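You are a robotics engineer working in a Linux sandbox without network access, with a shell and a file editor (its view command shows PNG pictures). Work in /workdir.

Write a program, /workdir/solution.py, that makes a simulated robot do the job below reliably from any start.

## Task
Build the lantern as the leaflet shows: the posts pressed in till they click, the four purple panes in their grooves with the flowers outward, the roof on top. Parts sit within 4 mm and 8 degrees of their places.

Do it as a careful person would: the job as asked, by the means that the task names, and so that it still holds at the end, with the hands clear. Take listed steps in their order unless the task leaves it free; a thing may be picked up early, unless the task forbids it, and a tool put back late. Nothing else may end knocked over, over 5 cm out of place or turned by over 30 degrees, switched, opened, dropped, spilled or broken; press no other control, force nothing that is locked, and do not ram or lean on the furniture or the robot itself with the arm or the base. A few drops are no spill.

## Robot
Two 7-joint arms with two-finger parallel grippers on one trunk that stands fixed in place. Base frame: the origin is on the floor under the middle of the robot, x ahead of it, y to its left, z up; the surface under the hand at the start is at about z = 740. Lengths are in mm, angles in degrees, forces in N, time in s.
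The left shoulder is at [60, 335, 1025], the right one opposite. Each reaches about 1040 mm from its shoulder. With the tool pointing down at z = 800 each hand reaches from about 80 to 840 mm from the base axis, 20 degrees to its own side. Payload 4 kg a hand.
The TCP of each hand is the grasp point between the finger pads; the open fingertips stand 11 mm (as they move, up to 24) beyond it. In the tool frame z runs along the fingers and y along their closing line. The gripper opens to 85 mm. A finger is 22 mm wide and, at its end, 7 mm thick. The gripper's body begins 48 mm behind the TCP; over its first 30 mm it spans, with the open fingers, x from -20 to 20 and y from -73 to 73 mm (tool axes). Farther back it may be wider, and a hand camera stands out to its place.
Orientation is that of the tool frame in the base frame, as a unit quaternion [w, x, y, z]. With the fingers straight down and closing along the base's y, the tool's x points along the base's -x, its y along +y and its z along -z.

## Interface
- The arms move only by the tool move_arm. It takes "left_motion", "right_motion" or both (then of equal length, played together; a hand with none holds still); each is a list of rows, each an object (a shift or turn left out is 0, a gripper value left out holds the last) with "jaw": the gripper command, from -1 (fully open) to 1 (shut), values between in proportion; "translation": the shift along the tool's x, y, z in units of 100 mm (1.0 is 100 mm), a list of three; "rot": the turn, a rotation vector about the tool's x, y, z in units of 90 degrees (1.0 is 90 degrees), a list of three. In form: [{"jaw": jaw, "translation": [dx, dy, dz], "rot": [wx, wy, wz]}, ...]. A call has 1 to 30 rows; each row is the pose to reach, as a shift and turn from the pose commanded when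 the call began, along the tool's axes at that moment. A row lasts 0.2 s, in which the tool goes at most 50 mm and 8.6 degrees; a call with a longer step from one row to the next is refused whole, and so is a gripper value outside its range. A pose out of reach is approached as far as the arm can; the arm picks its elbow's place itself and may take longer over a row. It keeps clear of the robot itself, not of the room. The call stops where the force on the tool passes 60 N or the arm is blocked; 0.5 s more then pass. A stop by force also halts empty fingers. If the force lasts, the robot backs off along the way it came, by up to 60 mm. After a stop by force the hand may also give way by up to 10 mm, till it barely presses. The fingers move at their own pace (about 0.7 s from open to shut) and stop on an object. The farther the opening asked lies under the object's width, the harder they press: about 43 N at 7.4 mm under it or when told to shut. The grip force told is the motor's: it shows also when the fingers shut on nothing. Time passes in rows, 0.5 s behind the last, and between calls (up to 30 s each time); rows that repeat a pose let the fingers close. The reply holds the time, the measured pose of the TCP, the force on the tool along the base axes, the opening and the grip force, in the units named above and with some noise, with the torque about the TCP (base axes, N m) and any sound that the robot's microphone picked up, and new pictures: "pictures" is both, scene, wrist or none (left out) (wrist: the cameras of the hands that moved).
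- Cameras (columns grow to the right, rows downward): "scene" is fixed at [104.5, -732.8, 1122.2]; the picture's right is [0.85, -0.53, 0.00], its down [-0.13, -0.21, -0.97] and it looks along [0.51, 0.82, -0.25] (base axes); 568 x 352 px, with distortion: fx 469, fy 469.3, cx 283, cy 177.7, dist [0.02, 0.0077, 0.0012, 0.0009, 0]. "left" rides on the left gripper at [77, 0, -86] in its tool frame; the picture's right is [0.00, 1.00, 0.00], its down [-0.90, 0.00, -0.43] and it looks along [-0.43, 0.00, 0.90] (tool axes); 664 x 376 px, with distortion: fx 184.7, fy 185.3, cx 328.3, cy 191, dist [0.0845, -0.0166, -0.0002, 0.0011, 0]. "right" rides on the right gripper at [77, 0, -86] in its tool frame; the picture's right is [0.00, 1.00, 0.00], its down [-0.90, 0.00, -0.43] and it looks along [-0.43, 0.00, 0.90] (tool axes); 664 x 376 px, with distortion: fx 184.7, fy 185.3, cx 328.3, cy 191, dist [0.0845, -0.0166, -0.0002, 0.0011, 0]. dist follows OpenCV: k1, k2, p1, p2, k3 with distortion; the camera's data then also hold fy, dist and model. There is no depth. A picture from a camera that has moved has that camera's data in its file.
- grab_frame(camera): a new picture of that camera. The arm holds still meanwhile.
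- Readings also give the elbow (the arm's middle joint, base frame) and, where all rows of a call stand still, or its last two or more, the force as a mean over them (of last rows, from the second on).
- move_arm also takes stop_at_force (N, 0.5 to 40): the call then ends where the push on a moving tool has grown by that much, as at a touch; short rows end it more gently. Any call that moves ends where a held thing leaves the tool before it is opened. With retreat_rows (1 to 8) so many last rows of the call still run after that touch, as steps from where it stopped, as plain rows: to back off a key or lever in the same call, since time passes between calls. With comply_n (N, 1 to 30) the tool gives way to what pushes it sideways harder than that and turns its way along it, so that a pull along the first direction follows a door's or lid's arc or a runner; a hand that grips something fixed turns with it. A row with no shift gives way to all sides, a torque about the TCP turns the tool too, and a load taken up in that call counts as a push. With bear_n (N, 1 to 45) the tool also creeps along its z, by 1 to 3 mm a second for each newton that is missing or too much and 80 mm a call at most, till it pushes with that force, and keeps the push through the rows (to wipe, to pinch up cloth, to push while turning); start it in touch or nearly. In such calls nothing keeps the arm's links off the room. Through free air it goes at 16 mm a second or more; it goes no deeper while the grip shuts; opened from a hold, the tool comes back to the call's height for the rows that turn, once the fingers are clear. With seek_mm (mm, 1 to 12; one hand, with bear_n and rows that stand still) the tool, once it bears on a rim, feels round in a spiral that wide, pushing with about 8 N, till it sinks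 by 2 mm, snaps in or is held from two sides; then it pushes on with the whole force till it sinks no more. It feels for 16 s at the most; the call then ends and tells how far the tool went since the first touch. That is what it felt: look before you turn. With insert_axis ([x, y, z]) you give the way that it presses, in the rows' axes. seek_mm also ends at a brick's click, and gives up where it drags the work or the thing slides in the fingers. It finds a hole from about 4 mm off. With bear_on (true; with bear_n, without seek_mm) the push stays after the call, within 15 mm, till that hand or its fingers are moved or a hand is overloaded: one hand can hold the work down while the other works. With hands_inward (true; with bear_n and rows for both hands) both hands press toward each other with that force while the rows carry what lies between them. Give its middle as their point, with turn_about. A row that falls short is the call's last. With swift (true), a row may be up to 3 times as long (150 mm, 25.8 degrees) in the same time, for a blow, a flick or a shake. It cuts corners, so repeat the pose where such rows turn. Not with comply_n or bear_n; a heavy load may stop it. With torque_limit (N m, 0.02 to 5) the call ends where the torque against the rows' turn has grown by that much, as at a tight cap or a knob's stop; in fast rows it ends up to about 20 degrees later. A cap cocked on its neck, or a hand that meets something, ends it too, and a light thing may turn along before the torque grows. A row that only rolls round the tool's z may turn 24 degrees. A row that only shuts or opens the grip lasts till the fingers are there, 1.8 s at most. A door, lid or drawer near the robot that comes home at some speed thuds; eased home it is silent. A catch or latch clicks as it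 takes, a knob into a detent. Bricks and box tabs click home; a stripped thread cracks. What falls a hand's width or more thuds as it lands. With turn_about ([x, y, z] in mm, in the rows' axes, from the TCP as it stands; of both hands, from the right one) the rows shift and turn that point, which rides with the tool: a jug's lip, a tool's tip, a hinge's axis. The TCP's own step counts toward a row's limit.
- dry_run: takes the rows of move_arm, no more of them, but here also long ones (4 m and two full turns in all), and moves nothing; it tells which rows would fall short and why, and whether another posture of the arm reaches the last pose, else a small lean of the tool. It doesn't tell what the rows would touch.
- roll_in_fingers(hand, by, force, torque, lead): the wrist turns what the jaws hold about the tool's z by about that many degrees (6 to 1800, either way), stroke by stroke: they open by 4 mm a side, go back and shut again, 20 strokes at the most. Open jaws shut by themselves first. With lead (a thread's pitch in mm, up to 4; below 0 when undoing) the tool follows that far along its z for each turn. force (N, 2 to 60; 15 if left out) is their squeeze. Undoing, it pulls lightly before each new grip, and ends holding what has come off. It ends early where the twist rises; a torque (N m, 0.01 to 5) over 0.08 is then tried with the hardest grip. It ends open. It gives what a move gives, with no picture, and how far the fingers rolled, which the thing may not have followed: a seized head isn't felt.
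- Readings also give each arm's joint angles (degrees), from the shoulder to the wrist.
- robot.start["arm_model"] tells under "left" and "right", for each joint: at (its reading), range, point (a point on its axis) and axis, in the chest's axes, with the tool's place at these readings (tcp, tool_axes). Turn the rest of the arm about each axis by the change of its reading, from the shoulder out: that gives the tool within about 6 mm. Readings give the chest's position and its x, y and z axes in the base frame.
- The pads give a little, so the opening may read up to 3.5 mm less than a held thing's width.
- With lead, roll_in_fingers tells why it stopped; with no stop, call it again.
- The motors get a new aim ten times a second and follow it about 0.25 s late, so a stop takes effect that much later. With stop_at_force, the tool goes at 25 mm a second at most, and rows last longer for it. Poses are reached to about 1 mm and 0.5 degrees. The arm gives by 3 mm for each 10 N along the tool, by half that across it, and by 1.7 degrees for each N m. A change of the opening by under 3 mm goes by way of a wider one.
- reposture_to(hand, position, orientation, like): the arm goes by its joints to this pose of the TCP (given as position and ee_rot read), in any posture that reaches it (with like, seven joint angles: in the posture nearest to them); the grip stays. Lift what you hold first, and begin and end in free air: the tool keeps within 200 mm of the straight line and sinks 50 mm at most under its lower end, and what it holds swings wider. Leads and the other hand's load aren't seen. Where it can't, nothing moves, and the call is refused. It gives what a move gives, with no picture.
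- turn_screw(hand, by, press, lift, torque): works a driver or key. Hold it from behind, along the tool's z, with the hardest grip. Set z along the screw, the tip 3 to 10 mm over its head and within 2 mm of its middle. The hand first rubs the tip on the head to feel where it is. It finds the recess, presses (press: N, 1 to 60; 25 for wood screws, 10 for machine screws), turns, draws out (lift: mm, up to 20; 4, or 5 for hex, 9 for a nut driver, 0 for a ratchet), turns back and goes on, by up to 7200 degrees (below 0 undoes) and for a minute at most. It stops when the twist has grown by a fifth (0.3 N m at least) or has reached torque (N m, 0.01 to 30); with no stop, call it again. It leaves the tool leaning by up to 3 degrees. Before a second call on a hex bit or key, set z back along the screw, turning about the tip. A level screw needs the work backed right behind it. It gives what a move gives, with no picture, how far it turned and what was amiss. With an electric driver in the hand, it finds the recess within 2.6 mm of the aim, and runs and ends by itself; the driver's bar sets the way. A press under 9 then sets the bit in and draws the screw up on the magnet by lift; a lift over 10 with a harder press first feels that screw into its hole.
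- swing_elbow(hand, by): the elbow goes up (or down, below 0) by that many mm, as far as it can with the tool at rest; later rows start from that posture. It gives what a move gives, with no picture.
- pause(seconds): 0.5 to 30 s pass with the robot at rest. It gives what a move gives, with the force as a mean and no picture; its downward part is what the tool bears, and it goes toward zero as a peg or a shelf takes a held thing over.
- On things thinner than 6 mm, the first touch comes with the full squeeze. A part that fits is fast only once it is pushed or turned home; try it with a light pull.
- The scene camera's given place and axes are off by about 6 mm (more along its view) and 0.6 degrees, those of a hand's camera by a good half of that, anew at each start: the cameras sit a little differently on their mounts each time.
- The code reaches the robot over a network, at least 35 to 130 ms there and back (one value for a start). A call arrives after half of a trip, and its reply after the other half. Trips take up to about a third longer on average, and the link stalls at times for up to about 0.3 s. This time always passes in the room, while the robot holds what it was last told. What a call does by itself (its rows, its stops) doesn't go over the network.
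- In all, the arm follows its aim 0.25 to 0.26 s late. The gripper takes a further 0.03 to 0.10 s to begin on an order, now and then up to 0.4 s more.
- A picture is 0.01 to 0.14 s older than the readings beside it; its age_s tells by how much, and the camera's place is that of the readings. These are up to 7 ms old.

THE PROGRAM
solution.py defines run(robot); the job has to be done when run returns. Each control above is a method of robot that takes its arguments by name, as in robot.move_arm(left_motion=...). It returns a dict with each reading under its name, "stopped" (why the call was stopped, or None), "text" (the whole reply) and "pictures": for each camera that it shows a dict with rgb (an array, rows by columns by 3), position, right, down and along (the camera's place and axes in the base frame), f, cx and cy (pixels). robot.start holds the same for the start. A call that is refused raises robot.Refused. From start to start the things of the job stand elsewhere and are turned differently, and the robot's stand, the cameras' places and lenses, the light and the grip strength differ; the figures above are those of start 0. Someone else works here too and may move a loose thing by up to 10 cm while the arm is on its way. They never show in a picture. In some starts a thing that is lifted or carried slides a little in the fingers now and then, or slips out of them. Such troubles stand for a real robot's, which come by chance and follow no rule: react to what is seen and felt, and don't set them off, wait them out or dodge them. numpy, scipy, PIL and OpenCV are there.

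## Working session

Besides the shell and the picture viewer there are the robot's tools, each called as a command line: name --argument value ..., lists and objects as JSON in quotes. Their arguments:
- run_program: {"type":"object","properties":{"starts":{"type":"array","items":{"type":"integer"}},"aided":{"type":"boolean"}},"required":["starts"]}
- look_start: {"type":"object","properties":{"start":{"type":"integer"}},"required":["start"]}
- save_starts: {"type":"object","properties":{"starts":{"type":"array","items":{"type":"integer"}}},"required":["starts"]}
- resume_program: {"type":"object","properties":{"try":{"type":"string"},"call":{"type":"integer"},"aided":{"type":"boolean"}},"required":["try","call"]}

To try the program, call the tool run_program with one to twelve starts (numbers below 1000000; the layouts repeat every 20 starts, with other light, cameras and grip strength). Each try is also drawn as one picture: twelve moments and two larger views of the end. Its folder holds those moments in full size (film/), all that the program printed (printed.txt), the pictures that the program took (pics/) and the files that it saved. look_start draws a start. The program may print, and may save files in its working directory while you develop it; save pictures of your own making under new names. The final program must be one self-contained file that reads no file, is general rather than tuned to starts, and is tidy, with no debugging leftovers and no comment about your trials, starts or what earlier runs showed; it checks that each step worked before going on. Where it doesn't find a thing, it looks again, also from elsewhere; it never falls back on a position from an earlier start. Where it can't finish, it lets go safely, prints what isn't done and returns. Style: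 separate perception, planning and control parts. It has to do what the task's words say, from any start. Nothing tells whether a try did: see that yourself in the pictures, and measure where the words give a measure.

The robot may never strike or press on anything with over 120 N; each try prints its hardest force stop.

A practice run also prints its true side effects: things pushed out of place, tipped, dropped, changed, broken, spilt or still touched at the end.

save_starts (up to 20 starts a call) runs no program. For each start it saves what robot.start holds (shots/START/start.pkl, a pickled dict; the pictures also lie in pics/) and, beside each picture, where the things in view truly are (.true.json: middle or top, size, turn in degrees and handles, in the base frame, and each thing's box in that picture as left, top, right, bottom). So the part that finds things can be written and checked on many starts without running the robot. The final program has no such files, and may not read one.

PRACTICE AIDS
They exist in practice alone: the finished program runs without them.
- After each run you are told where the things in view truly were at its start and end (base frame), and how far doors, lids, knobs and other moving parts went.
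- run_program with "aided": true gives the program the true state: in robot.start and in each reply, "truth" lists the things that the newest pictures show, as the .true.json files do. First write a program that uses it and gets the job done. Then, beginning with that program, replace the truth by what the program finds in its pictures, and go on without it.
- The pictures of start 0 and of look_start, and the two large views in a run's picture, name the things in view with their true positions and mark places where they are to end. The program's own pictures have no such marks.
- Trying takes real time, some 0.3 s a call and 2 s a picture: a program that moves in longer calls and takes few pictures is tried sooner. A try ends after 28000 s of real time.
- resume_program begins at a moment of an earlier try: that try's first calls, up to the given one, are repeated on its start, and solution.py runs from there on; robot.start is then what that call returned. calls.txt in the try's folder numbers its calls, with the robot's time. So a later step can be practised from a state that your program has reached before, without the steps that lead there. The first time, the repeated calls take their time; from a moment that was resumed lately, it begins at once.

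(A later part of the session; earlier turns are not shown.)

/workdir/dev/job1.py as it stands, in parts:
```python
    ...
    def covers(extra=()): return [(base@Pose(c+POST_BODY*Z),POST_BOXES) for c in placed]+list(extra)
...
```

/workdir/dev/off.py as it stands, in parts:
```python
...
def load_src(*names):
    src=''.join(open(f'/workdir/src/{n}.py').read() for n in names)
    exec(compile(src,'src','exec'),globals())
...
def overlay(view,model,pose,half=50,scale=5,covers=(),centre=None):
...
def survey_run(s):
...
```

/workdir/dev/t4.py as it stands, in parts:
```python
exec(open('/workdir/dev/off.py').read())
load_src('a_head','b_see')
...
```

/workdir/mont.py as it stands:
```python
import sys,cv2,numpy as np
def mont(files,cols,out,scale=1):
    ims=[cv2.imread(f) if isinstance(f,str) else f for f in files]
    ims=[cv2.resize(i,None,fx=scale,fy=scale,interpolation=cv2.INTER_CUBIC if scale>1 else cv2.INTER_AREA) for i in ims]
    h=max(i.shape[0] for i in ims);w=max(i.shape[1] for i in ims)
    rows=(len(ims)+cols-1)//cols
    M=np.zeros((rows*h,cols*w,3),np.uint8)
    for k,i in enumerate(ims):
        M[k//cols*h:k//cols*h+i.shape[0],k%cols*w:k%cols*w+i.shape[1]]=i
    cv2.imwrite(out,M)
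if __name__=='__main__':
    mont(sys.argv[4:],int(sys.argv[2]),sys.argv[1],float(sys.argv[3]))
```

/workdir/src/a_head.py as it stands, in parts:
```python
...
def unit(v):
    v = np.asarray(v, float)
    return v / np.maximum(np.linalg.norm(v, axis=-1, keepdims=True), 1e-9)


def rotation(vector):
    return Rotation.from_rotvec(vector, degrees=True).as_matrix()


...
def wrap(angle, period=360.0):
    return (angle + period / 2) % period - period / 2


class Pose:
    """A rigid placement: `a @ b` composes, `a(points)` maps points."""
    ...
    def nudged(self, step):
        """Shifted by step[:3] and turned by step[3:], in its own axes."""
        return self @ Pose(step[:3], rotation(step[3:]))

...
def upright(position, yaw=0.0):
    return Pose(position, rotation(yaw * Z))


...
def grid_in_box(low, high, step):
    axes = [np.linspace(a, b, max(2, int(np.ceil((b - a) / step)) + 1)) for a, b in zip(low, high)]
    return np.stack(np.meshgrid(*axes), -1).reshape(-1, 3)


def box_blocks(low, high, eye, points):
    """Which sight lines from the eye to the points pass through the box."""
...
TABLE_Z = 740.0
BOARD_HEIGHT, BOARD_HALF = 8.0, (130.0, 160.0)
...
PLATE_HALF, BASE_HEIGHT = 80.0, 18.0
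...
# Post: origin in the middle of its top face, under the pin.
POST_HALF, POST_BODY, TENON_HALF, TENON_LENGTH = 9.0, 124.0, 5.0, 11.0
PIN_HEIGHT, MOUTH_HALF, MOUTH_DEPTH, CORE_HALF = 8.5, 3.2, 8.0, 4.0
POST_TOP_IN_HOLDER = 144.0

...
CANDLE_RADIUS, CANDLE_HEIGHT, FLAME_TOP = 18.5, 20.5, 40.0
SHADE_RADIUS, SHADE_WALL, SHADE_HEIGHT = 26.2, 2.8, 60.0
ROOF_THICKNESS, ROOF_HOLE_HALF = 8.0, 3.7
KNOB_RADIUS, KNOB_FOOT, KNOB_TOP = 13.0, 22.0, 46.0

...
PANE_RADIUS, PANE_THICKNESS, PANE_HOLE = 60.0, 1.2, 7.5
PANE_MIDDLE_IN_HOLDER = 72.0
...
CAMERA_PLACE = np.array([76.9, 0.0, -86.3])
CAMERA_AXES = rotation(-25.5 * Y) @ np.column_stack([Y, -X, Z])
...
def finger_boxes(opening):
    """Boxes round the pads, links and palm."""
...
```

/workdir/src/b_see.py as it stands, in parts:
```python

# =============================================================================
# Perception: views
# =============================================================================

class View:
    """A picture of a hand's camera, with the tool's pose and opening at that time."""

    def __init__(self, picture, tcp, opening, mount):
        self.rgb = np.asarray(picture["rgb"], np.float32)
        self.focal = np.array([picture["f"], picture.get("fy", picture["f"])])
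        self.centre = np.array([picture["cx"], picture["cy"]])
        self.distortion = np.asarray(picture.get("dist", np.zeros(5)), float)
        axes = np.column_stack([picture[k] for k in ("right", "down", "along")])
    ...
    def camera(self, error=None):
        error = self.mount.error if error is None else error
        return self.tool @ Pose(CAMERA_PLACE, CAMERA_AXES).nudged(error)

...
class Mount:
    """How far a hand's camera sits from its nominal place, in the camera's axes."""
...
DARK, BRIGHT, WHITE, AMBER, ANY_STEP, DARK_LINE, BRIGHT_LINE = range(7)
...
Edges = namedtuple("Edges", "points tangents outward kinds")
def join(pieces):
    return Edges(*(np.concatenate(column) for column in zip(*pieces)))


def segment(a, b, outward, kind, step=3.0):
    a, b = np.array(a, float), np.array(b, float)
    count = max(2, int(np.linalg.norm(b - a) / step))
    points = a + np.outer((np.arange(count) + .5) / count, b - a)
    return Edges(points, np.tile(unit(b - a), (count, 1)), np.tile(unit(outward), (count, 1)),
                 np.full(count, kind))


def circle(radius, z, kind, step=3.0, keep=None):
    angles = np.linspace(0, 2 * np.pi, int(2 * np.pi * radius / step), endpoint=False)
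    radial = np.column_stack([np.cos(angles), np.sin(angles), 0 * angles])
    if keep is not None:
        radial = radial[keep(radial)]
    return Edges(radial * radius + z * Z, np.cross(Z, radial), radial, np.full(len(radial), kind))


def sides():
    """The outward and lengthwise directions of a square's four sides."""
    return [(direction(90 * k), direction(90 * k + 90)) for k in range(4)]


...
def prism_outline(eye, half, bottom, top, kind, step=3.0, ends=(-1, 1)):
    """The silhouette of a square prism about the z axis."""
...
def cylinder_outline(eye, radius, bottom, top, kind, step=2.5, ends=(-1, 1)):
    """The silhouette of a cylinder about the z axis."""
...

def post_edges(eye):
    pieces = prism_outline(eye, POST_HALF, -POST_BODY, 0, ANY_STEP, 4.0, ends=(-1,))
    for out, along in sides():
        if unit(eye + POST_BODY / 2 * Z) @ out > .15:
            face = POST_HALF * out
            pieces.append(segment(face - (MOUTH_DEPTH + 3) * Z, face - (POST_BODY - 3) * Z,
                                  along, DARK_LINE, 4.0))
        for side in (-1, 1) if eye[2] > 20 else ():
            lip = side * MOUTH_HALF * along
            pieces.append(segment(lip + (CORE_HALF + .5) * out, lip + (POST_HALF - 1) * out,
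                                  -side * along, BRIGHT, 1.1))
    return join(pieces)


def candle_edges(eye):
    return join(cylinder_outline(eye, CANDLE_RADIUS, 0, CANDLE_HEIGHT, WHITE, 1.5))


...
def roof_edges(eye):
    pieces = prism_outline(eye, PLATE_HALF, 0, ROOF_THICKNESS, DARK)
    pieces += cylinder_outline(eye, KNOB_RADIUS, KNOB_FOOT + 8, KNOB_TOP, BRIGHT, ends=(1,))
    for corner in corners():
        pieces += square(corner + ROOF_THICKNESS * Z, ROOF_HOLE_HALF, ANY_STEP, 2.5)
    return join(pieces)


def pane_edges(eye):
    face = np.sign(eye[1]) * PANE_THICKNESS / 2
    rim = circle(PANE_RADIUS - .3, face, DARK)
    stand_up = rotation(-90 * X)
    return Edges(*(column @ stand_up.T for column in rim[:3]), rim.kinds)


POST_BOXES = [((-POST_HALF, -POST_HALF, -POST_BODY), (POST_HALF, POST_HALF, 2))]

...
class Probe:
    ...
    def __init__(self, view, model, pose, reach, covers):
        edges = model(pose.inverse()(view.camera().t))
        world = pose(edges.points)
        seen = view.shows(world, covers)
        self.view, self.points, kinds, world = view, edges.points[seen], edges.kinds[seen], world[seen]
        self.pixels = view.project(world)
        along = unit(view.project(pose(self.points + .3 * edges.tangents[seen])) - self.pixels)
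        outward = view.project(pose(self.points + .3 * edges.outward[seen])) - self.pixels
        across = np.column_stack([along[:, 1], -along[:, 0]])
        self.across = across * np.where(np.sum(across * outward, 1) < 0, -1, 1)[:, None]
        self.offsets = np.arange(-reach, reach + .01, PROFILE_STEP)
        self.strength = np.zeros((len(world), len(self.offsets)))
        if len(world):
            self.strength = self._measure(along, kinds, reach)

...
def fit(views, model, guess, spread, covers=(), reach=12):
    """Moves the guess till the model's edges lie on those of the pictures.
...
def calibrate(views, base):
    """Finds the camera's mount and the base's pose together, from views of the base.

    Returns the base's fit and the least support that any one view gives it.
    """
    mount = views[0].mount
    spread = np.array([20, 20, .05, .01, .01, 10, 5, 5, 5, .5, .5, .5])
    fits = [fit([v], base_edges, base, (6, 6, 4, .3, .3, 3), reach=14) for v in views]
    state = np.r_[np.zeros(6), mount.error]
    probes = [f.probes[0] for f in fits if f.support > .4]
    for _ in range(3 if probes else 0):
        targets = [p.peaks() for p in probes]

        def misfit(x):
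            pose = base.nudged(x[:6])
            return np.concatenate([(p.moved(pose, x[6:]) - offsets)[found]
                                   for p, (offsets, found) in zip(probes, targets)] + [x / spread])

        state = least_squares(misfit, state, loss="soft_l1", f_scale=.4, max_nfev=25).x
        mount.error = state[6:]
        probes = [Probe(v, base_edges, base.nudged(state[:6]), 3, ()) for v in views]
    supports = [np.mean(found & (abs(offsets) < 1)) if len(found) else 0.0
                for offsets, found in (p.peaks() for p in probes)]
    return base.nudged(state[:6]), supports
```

```bash
cd /workdir; python3 - <<'E'
s=open('src/a_head.py').read()
s=s.replace("POST_HALF, POST_BODY, TENON_HALF, TENON_LENGTH = 9.0, 124.0, 5.0, 11.0","POST_HALF, POST_BODY, TENON_HALF, TENON_LENGTH = 9.0, 123.5, 5.0, 11.0")
s=s.replace("PIN_HEIGHT, MOUTH_HALF, MOUTH_DEPTH, CORE_HALF = 8.5, 3.2, 8.0, 4.0\nPOST_TOP_IN_HOLDER = 144.0","PIN_RADIUS, PIN_HEIGHT = 3.0, 8.5\nMOUTH_HALF, MOUTH_DEPTH, CORE_HALF = 3.2, 8.0, 4.0\nPOST_TOP_IN_HOLDER = 144.5")
s=s.replace("ROOF_THICKNESS, ROOF_HOLE_HALF = 8.0, 3.7\nKNOB_RADIUS, KNOB_FOOT, KNOB_TOP = 13.0, 22.0, 46.0","ROOF_THICKNESS, ROOF_HOLE_HALF = 6.0, 3.7\nKNOB_RADIUS, KNOB_FOOT, KNOB_SHOULDER, KNOB_TOP = 12.4, 20.0, 42.0, 46.0")
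open('src/a_head.py','w').write(s)

s=open('src/b_see.py').read()
a=s.index("class View:");b=s.index("# =============================================================================\n# Perception: what each")
s=s[:a]+'''# Colours as ranges of log(red/green), log(blue/green) and log(green), less the table's own.
COLOURS = {"wood": ((-.12, -.10, -.7), (.13, .07, .6)), "brown": ((-.10, .06, -1.2), (.11, .26, -.13)),
           "amber": ((.14, -3, -2), (.9, .08, .4)), "brass": ((-.15, -2, -.9), (.17, -.16, .5)),
           "white": ((-.30, .05, .12), (-.07, .4, 1)), "slate": ((-.40, .20, -.8), (-.16, .45, .15)),
           "purple": ((-.10, .50, -2.5), (.70, 2, .1)), "red": ((.50, .10, -2.5), (2.5, .60, .1))}
COLOUR_SOFTNESS = np.array([.04, .04, .15])

Shape = namedtuple("Shape", "name edges boxes")
Part = namedtuple("Part", "shape pose")


def tones(rgb):
    red, green, blue = np.moveaxis(np.log(np.maximum(rgb, 0) + 8), -1, 0)
    return np.stack([red - green, blue - green, green], -1)


def hidden(eye, points, parts):
    """Which points the parts hide from the eye."""
    blocked = np.zeros(len(points), bool)
    for shape, pose in parts:
        inverse = pose.inverse()
        local_eye, local = inverse(eye), inverse(points)
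        for low, high in shape.boxes:
            blocked |= box_blocks(np.subtract(low, 1), np.add(high, 1), local_eye, local)
    return blocked


class Camera:
    """What is learnt about a hand's camera: its mount's error and how the table looks to it."""

    def __init__(self):
        self.error = np.zeros(6)
        self.table_tone = np.zeros(3)

    def learn_table(self, views):
        points = grid_in_box((350, -500, TABLE_Z), (750, 600, TABLE_Z), 10)
        seen = np.vstack([tones(v.sample(v.project(points)[None])[0][v.shows(points)]) for v in views])
        warmth = seen[:, 0] - seen[:, 1]
        wood = seen[(warmth > .3) & (warmth < 1.1) & (seen[:, 0] < .45) & (seen[:, 1] < -.1)]
        if len(wood):
            self.table_tone = np.median(wood[wood[:, 2] > np.median(wood[:, 2]) - .3], 0)


class View:
    """A picture of a hand's camera, with the tool's pose and opening at that time."""

    def __init__(self, picture, tcp, opening, camera):
        self.rgb = np.asarray(picture["rgb"], np.float32)
        self.focal = np.array([picture["f"], picture.get("fy", picture["f"])])
        self.centre = np.array([picture["cx"], picture["cy"]])
        self.distortion = np.asarray(picture.get("dist", np.zeros(5)), float)
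        axes = np.column_stack([picture[k] for k in ("right", "down", "along")])
        self.tool = Pose(tcp, Rotation.from_matrix(axes).as_matrix() @ CAMERA_AXES.T)
        self.fingers = Part(Shape("fingers", None, finger_boxes(opening)), self.tool)
        self.camera = camera

    def eye(self, error=None):
        error = self.camera.error if error is None else error
        return self.tool @ Pose(CAMERA_PLACE, CAMERA_AXES).nudged(error)

    def project(self, points, error=None):
        q = self.eye(error).inverse()(points)
        x, y = (np.clip(q[..., k] / np.maximum(q[..., 2], 1.0), -1.9, 1.9) for k in (0, 1))
        k1, k2, p1, p2, k3 = self.distortion
        r2 = x * x + y * y
        gain = 1 + r2 * (k1 + r2 * (k2 + r2 * k3))
        bent = np.stack([x * gain + 2 * p1 * x * y + p2 * (r2 + 2 * x * x),
                         y * gain + 2 * p2 * x * y + p1 * (r2 + 2 * y * y)], -1)
        return bent * self.focal + self.centre

    def shows(self, points, covers=()):
        """Which points lie in the picture, hidden neither by the fingers nor by the covers."""
        eye, pixels = self.eye(), self.project(points)
        seen = np.all((pixels > 4) & (pixels < np.array(self.rgb.shape[1::-1]) - 5), -1)
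        seen &= (points - eye.t) @ eye.R[:, 2] > 20
        return seen & ~hidden(eye.t, points, [self.fingers, *covers])

    def sample(self, pixels):
        pixels = pixels.astype(np.float32)
        return cv2.remap(self.rgb, pixels[..., 0], pixels[..., 1], cv2.INTER_CUBIC,
                         borderMode=cv2.BORDER_REPLICATE)

    def likeness(self, rgb, colours):
        """How well pixel values match any of the named colours, from 0 to 1."""
        tone, best = tones(rgb) - self.camera.table_tone, 0
        for low, high in (COLOURS[name] for name in colours.split()):
            inside = np.minimum(tone - low, high - tone) / COLOUR_SOFTNESS + .5
            best = np.maximum(best, np.clip(inside, 0, 1).prod(-1))
        return np.float32(best)

    def open_area(self, covers=()):
        """A mask of the picture without the fingers and the covers."""
        mask = np.ones(self.rgb.shape[:2], np.float32)
        for shape, pose in [self.fingers, *covers]:
            for low, high in shape.boxes:
                outline = cv2.convexHull(np.int32(self.project(pose(grid_in_box(low, high, 30)))))
                cv2.fillConvexPoly(mask, outline, 0)
        return mask


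'''+s[b:]
a=s.index("def post_edges");b=s.index("def candle_edges")
s=s[:a]+'''def post_edges(eye):
    pieces = prism_outline(eye, POST_HALF, -POST_BODY, 0, ANY_STEP, 4.0, ends=(-1,))
    pieces += cylinder_outline(eye, PIN_RADIUS, 1, PIN_HEIGHT - 3.5, AMBER, 1.0, ends=())
    for out, along in sides():
        if unit(eye + POST_BODY / 2 * Z) @ out > .15:
            face = POST_HALF * out
            pieces.append(segment(face - (MOUTH_DEPTH + 3) * Z, face - (POST_BODY - 3) * Z,
                                  along, DARK_LINE, 4.0))
        for side in (-1, 1) if eye[2] > 20 and unit(eye) @ out > -.25 else ():
            lip = side * MOUTH_HALF * along
            pieces.append(segment(lip + (CORE_HALF + .5) * out, lip + (POST_HALF - 1) * out,
                                  -side * along, BRIGHT, .8))
    return join(pieces)


'''+s[b:]
s=s.replace("cylinder_outline(eye, KNOB_RADIUS, KNOB_FOOT + 8, KNOB_TOP, BRIGHT, ends=(1,))","cylinder_outline(eye, KNOB_RADIUS, KNOB_FOOT + 8, KNOB_SHOULDER, BRIGHT, ends=(1,))")
a=s.index("POST_BOXES =");b=s.index("# =============================================================================\n# Perception: fitting")
s=s[:a]+'''def column(half, bottom, top):
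    return (-half, -half, bottom), (half, half, top)


def disc_boxes(radius, half_thickness):
    return [((-radius * np.cos(a), -half_thickness, -radius * np.sin(b)),
             (radius * np.cos(a), half_thickness, radius * np.sin(b)))
            for a, b in itertools.pairwise(np.linspace(0, np.pi / 2, 5))]


BASE = Shape("base", base_edges, [column(PLATE_HALF, -BASE_HEIGHT, -2)])
POST = Shape("post", post_edges, [column(POST_HALF, -POST_BODY, 0), column(PIN_RADIUS, 0, PIN_HEIGHT),
                                  column(TENON_HALF, -POST_BODY - TENON_LENGTH, -POST_BODY)])
CANDLE = Shape("candle", candle_edges, [column(CANDLE_RADIUS, 0, CANDLE_HEIGHT), column(4, 0, FLAME_TOP)])
SHADE = Shape("shade", shade_edges, [column(SHADE_RADIUS, 0, SHADE_HEIGHT)])
PANE = Shape("pane", pane_edges, disc_boxes(PANE_RADIUS, 1.5))
ROOF = Shape("roof", roof_edges, [column(PLATE_HALF, 0, ROOF_THICKNESS), column(40, 0, KNOB_FOOT - 6),
                                  column(KNOB_RADIUS, 0, KNOB_TOP)])


def frame_edges(built):
    """The edges of the base with its posts, less what the built parts hide of each other."""
    def edges(eye):
        pieces = []
        for part in [Part(BASE, Pose())] + [p for p in built if p.shape is POST]:
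            own, R = part.shape.edges(part.pose.inverse()(eye)), part.pose.R
            own = Edges(part.pose(own.points), own.tangents @ R.T, own.outward @ R.T, own.kinds)
            seen = ~hidden(eye, own.points, [p for p in built if p is not part])
            pieces.append(Edges(*(values[seen] for values in own)))
        return join(pieces)
    return edges


'''+s[b:]
s=s.replace("view.camera().t","view.eye().t").replace("mount = views[0].mount","camera = views[0].camera").replace("mount.error","camera.error")
s=s.replace("[20, 20, .05, .01, .01, 10, 5, 5, 5, .5, .5, .5]","[20, 20, .05, .01, .01, 10, 3, 3, 6, .4, .4, .4]")
s=s.replace("return Edges(*(np.concatenate(column) for column in zip(*pieces)))","return Edges(*(np.concatenate(values) for values in zip(*pieces)))").replace("Edges(*(column @ stand_up.T for column in rim[:3]), rim.kinds)","Edges(*(values @ stand_up.T for values in rim[:3]), rim.kinds)")
open('src/b_see.py','w').write(s)
s=open('dev/off.py').read().replace('Mount()','Camera()');open('dev/off.py','w').write(s)
E
cat > src/c_find.py <<'E'


# =============================================================================
# Perception: finding parts anywhere on the table
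# =============================================================================

CELL = 3.0
WHOLE_TABLE = ((120, -620), (900, 820))


class Chart:
    """The colours that the views show in level slices over a piece of the table."""

    def __init__(self, views, area=WHOLE_TABLE, covers=()):
        self.views = views
        self.masks = [v.open_area(covers) for v in views]
        xs, ys = (np.arange(low, high, CELL) for low, high in zip(*area))
        self.places = np.stack(np.meshgrid(xs, ys, indexing="ij"), -1)
        self._images, self._slices = {}, {}

    def layers(self, colours, height):
        """For each view, the likeness to the colours at this height, and where it sees at all."""
        if colours not in self._images:
            self._images[colours] = [v.likeness(v.rgb, colours) * m for v, m in zip(self.views, self.masks)]
        points = np.dstack([self.places, np.full(self.places.shape[:2], TABLE_Z + height)])
        maps = [np.float32(v.project(points)) for v in self.views]
        return [np.array([cv2.remap(image, pixels, None, cv2.INTER_LINEAR) for image, pixels in zip(images, maps)])
                for images in (self._images[colours], self.masks)]

    def slice(self, colours, height):
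        if (colours, height) not in self._slices:
            likeness, seen = self.layers(colours, height)
            self._slices[colours, height] = (likeness.sum(0) + .03) / (seen.sum(0) + .1)
        return self._slices[colours, height]

    def match(self, template, yaw):
        """The score of the template at each place; it lists weight, colours, height and footprint."""
        span = np.arange(-36, 37) * CELL
        x, y = np.moveaxis(np.stack(np.meshgrid(span, span, indexing="ij"), -1) @ rotation(yaw * Z)[:2, :2], -1, 0)
        score = 0
        for weight, colours, height, footprint in template:
            kernel = np.float32(footprint(x, y))
            score = score + weight * cv2.filter2D(self.slice(colours, height), -1, kernel / kernel.sum(),
                                                  borderType=cv2.BORDER_CONSTANT)
        return score

    def best_places(self, template, yaws, spacing, least, count):
        """The score, place and yaw of the template's best matches, at least the spacing apart."""
        scores = np.array([self.match(template, yaw) for yaw in yaws])
        best, found = scores.max(0), []
        while len(found) < count and best.max() > least:
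            i, j = np.unravel_index(best.argmax(), best.shape)
            found.append((best[i, j], self.places[i, j], yaws[scores[:, i, j].argmax()]))
            best[np.linalg.norm(self.places - self.places[i, j], axis=2) < spacing] = -1
        return found


def round_patch(inner, outer):
    return lambda x, y: (np.hypot(x, y) >= inner) & (np.hypot(x, y) <= outer)


def square_patch(inner, outer):
    return lambda x, y: (np.maximum(abs(x), abs(y)) >= inner) & (np.maximum(abs(x), abs(y)) <= outer)


def strip_patch(half_length, half_width):
    return lambda x, y: (abs(x) <= half_length) & (abs(y) <= half_width)


def plate_template(height):
    return [(.8, "brown", height, square_patch(66, 78)), (.2, "brown", height, square_patch(30, 66)),
            (-.8, "brown", height, square_patch(83, 95))]


# How to look for a shape: its colour template, the yaws to try, the height of its origin over
# the table, how far apart two of them stand, the least score, and how far off a match may be.
Search = namedtuple("Search", "template yaws height spacing least spread")
SEARCHES = {
    BASE.name: Search(plate_template(16) + [(.6, "brass", 22, round_patch(18, 24))],
                      range(0, 90, 5), BASE_HEIGHT, 100, .3, (6, 6, .1, .01, .01, 4)),
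    ROOF.name: Search(plate_template(13) + [(.3, "wood amber", 48, round_patch(0, 9))],
                      range(0, 90, 5), 6, 100, .3, (6, 6, 3, 2, 2, 4)),
    POST.name: Search([(.15, "wood", h, round_patch(0, 6)) for h in (18, 60, 100, 135)]
                      + [(.6, "brass", POST_TOP_IN_HOLDER + 4, round_patch(0, 3.1)),
                         (.5, "slate", BOARD_HEIGHT, round_patch(24, 36))],
                      [0], POST_TOP_IN_HOLDER, 30, .6, (3, 3, .3, .1, .1, 15)),
    CANDLE.name: Search([(1, "white", 24, round_patch(7, 15)), (-1, "white purple", 10, round_patch(30, 42))],
                        [0], 4, 40, .3, (4, 4, 4, 10, 10, .01)),
    SHADE.name: Search([(1 / 3, "amber", h, round_patch(0, 22)) for h in (14, 34, 56)]
                       + [(-.3, "amber", 34, round_patch(45, 55))],
                       [0], 4, 50, .3, (5, 5, 4, 6, 6, .01)),
    PANE.name: Search([(.2, "purple red", PANE_MIDDLE_IN_HOLDER + h, strip_patch(np.sqrt(58 ** 2 - h ** 2), 1.6))
                       for h in (-36, -18, 10, 36, 52)]
                      + [(-.3, "purple red", PANE_MIDDLE_IN_HOLDER + 68, strip_patch(50, 1.6))],
                      range(0, 180, 6), PANE_MIDDLE_IN_HOLDER, 20, .2, (5, 4, .5, .7, .01, 4))}


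def find(views, shape, area=WHOLE_TABLE, covers=(), count=1):
    """The fits of up to so many parts of the shape, best first."""
    search = SEARCHES[shape.name]
    matches = Chart(views, area, covers).best_places(search.template, search.yaws, search.spacing,
                                                     search.least, 2 * count + 1)
    fits = []
    for score, place, yaw in matches:
        result = fit(views, shape.edges, upright([*place, TABLE_Z + search.height], yaw), search.spread, covers)
        result = fit(views, shape.edges, result.pose, np.array(search.spread) / 2, covers, reach=6)
        fits.append((score, result))
    return fits
E
cat > dev/t5.py <<'E'
exec(open('/workdir/dev/off.py').read())
load_src('a_head','b_see','c_find')
np.set_printoptions(precision=1,suppress=True,linewidth=200)
NAMES={'base':('lantern base',BASE,7),'roof':('lantern roof',ROOF,-23),'post':('grooved post',POST,63.5),'candle':('battery candle',CANDLE,-20),'shade':('amber shade',SHADE,-30),'pane':('purple pane',PANE,0)}
for n in sys.argv[1].split(','):
  tn,shape,dz=NAMES[n];print(n);t0=time.time()
  for s in eval(sys.argv[2]):
    L,R,M,E,T=survey_run(s);M['left'].learn_table(L[:4]);M['right'].learn_table(R[:3])
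    if n!='base':
        for k in M: M[k].error=E[k]
    V=R[:3] if n=='pane' else L[:4]
    out=[]
    for sc,f in find(V,shape,count=len(T[tn])):
        t=min(T[tn],key=lambda t:np.linalg.norm(f.pose([0,0,-dz])-t['centre']));d=np.linalg.norm(f.pose([0,0,-dz])-t['centre'])
        per=180 if n=='pane' else 90
        if d<15: out.append('[%.2f %.2f d%.0f y%.0f t%.0f]'%(sc,f.support,d,0 if n in('candle','shade') else wrap(f.pose.yaw-t['yaw'],per),f.pose.tilt))
        else: out.append('x%.2f/%.2f'%(sc,f.support))
    print(s,*out)
  print(time.time()-t0)
E
timeout 560 python3 dev/t5.py base,roof 'range(20,40)' > /tmp/o1 2>&1 & timeout 560 python3 dev/t5.py candle,shade 'range(20,40)' > /tmp/o2 2>&1; wait; paste /tmp/o1 /tmp/o2 | expand -t 62
```

```text
base                                                          candle
20 [1.20 0.88 d1 y0 t0] x0.83/0.54 x0.37/0.00                 20 [0.95 0.82 d1 y0 t4] x0.74/0.24 x0.73/0.20
21 x0.88/0.59 [0.59 0.59 d3 y0 t0] x0.38/0.10                 21 [0.84 0.72 d1 y0 t5] x0.69/0.60 x0.69/0.18
22 [1.17 0.99 d4 y-0 t0] x0.81/0.60 x0.38/0.17                22 [0.95 0.84 d1 y0 t6] x0.84/0.37 x0.72/0.23
23 [0.98 0.48 d8 y0 t0] x0.71/0.59 x0.37/0.00                 23 [0.95 0.78 d2 y0 t3] x0.75/0.34 x0.68/0.34
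24 [1.13 0.73 d4 y1 t0] x0.72/0.45 x0.38/0.12                 24 [0.91 0.79 d1 y0 t7] x0.84/0.61 x0.66/0.32
25 [1.20 0.84 d4 y0 t0] x0.70/0.44 x0.39/0.50                 25 [0.85 0.89 d1 y0 t5] x0.73/0.18 x0.69/0.40
26 x0.84/0.57 [0.74 0.73 d5 y1 t0] x0.37/0.00                 26 [0.86 0.85 d2 y0 t8] x0.79/0.25 x0.68/0.43
27 [1.09 0.51 d4 y0 t0] x0.88/0.57 x0.37/0.00                 27 [0.87 0.68 d1 y0 t8] x0.76/0.19 x0.68/0.64
28 [1.13 0.62 d6 y-1 t0] x0.78/0.54 x0.40/0.26                28 [0.96 0.86 d8 y0 t17] x0.71/0.24 x0.66/0.44
29 [1.06 0.53 d1 y-0 t0] x0.84/0.55 x0.39/0.00                29 [0.84 0.72 d7 y0 t12] x0.74/0.20 x0.68/0.53
30 [1.12 0.67 d5 y-0 t0] x0.83/0.59 x0.37/0.22                30 [0.84 0.85 d1 y0 t9] x0.74/0.21 x0.68/0.59
31 [1.11 0.56 d4 y-1 t0] x0.76/0.49 x0.37/0.00                31 [0.80 0.76 d1 y0 t9] x0.62/0.37 x0.57/0.13
32 [0.88 0.66 d6 y0 t0] x0.77/0.42 x0.37/0.05                 32 [0.78 0.58 d7 y0 t18] x0.74/0.27 x0.68/0.16
33 [1.08 0.68 d1 y-0 t0] x0.85/0.58 x0.38/0.00                33 [0.76 0.69 d1 y0 t7] x0.69/0.64 x0.62/0.39
34 x0.74/0.40 [0.63 0.73 d6 y-1 t0] x0.37/0.00                34 [0.86 0.65 d4 y0 t19] x0.72/0.38 x0.67/0.25
35 [1.22 0.85 d2 y-0 t0] x0.78/0.61 x0.37/0.00                35 x0.75/0.36 [0.71 0.92 d1 y0 t26] x0.70/0.62
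36 [1.20 0.81 d5 y0 t0] x0.84/0.54 x0.37/0.00                 36 [0.92 0.74 d1 y0 t14] x0.69/0.64 x0.62/0.41
37 [1.19 0.67 d3 y-1 t0] x0.75/0.50 x0.45/0.35                37 [0.95 0.94 d7 y0 t7] x0.73/0.41 x0.68/0.42
38 [1.06 0.63 d6 y-0 t0] x0.76/0.52 x0.39/0.37                38 [0.95 0.91 d0 y0 t7] x0.67/0.44 x0.65/0.39
39 [1.08 0.60 d4 y0 t0] x0.82/0.56 x0.38/0.00                 39 [0.83 0.61 d1 y0 t10] x0.69/0.63 x0.61/0.40
49.28449463844299                                             27.825737953186035
roof                                                          shade
20 [1.13 0.92 d1 y-0 t1] x0.88/0.75 x0.53/0.13                20 [0.92 0.81 d4 y0 t1]
21 [1.18 0.87 d1 y-0 t0] x0.57/0.52 x0.53/0.20                21 [0.79 0.87 d2 y0 t1] x0.33/0.16
22 [1.03 0.95 d1 y-0 t0] x0.88/0.85 x0.52/0.26                22 [0.73 0.83 d5 y0 t2]
23 [0.98 0.99 d1 y0 t1] x0.87/0.73 x0.54/0.20                 23 [0.90 0.90 d3 y0 t0] x0.46/0.32 x0.36/0.25
24 [1.04 0.95 d1 y-0 t1] x0.90/0.78 x0.54/0.28                24 [0.78 0.81 d3 y0 t1]
25 [1.02 0.92 d1 y-0 t1] x0.88/0.80 x0.50/0.20                25 [0.71 0.78 d4 y0 t1]
26 [1.15 0.87 d1 y1 t0] x0.69/0.75 x0.53/0.12                 26 [0.84 0.74 d1 y0 t1] x0.51/0.51
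27 [1.14 1.00 d0 y-0 t0] x0.86/0.59 x0.52/0.17                27 [0.62 0.82 d3 y0 t12]
28 [1.02 0.96 d1 y-0 t0] x0.82/0.78 x0.57/0.18                28 [0.73 0.67 d4 y0 t2]
29 [1.08 0.97 d1 y-0 t4] x0.81/0.73 x0.53/0.19                29 [0.67 0.79 d2 y0 t0]
30 [1.07 0.98 d1 y-0 t0] x0.81/0.78 x0.55/0.23                30 [0.68 0.83 d5 y0 t1] x0.31/0.13
31 [1.01 0.95 d1 y-0 t0] x0.89/0.77 x0.55/0.20                31 [0.74 0.80 d2 y0 t1]
32 [1.17 0.83 d1 y-0 t1] x0.75/0.63 x0.52/0.16                32 [0.65 0.71 d2 y0 t0] x0.34/0.18
33 [1.10 0.92 d1 y-0 t0] x0.83/0.48 x0.51/0.10                33 [0.67 0.65 d1 y0 t1]
34 [1.17 0.87 d1 y-0 t0] x0.60/0.68 x0.53/0.31                34 [0.67 0.70 d1 y0 t0]
35 [1.04 0.96 d1 y-0 t0] x0.92/0.68 x0.52/0.24                35 [0.93 0.76 d4 y0 t12]
36 [1.14 0.89 d1 y0 t5] x0.86/0.57 x0.55/0.26                 36 [0.89 0.78 d2 y0 t14] x0.38/0.23
37 [1.13 0.88 d0 y0 t1] x0.93/0.85 x0.53/0.34                 37 [0.80 0.77 d3 y0 t1]
38 [1.05 0.98 d1 y1 t0] x0.87/0.76 x0.53/0.18                 38 [0.53 0.75 d3 y0 t2]
39 [1.16 0.93 d1 y0 t1] x0.86/0.72 x0.53/0.15                 39 [0.74 0.82 d1 y0 t0]
38.10179042816162                                             20.45491671562195
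```

```bash
cd /workdir; cat > dev/t6.py <<'E'
exec(open('/workdir/dev/off.py').read())
load_src('a_head','b_see','c_find')
ims=[]
for s in (21,34):
    L,R,M,E,T=survey_run(s);M['left'].learn_table(L[:4])
    for k in M: M[k].error=E[k]
    ims+=[L[3].rgb[...,::-1].astype(np.uint8)]
    v=L[3];ims.append((np.dstack([v.likeness(v.rgb,c) for c in ('white','wood','brown')])*v.open_area()[...,None]*255).astype(np.uint8))
    print([ (round(sc,2),f.pose.t.round()) for sc,f in find(L[:4],CANDLE)])
    t=T['lantern base'][0];P_=upright(np.add(t['centre'],[0,0,7]),t['yaw'])(circle(50,0,0).points)
    for v in L[1:]:
        k=v.shows(P_)
        if k.any(): print(np.median(tones(v.sample(v.project(P_)[None])[0][k])-M['left'].table_tone,0).round(2))
top=np.vstack([np.hstack(ims[:2]),np.hstack(ims[2:])])
cs=[]
for s in (20,28,37,38,22):
    L,R,M,E,T=survey_run(s)
    for k in M: M[k].error=E[k]
    t=T['battery candle'][0];c=upright(np.add(t['centre'],[0,0,-20]))
    vs=sorted([v for v in L+R if v.shows(c([[0,0,20]])).all()],key=lambda v:np.linalg.norm(v.eye().t-c.t))[:1]
    cs+=[overlay(v,candle_edges,c,26,5) for v in vs]
cs=np.hstack(cs);top[-cs.shape[0]:,:]*=1
out=np.zeros((top.shape[0]+cs.shape[0],top.shape[1],3),np.uint8);out[:top.shape[0]]=top;out[top.shape[0]:,:cs.shape[1]]=cs
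cv2.imwrite('v/a.png',out)
E
timeout 300 python3 dev/t6.py
```

```text
[(np.float32(0.84), array([366., 439., 747.])), (np.float32(0.69), array([ 754., -184.,  750.])), (np.float32(0.69), array([566., 801., 742.]))]
[-0.04  0.19 -0.24]
[-0.04  0.19 -0.12]
[ 0.03  0.12 -0.27]
[-0.03  0.18 -0.24]
[-0.01  0.17 -0.17]
[(np.float32(0.86), array([247., 496., 743.])), (np.float32(0.72), array([ 673., -305.,  750.])), (np.float32(0.67), array([882., 741., 737.]))]
[-0.04  0.19 -0.27]
[ 0.03  0.11 -0.33]
[-0.03  0.18 -0.2 ]
[-0.    0.15 -0.33]
```

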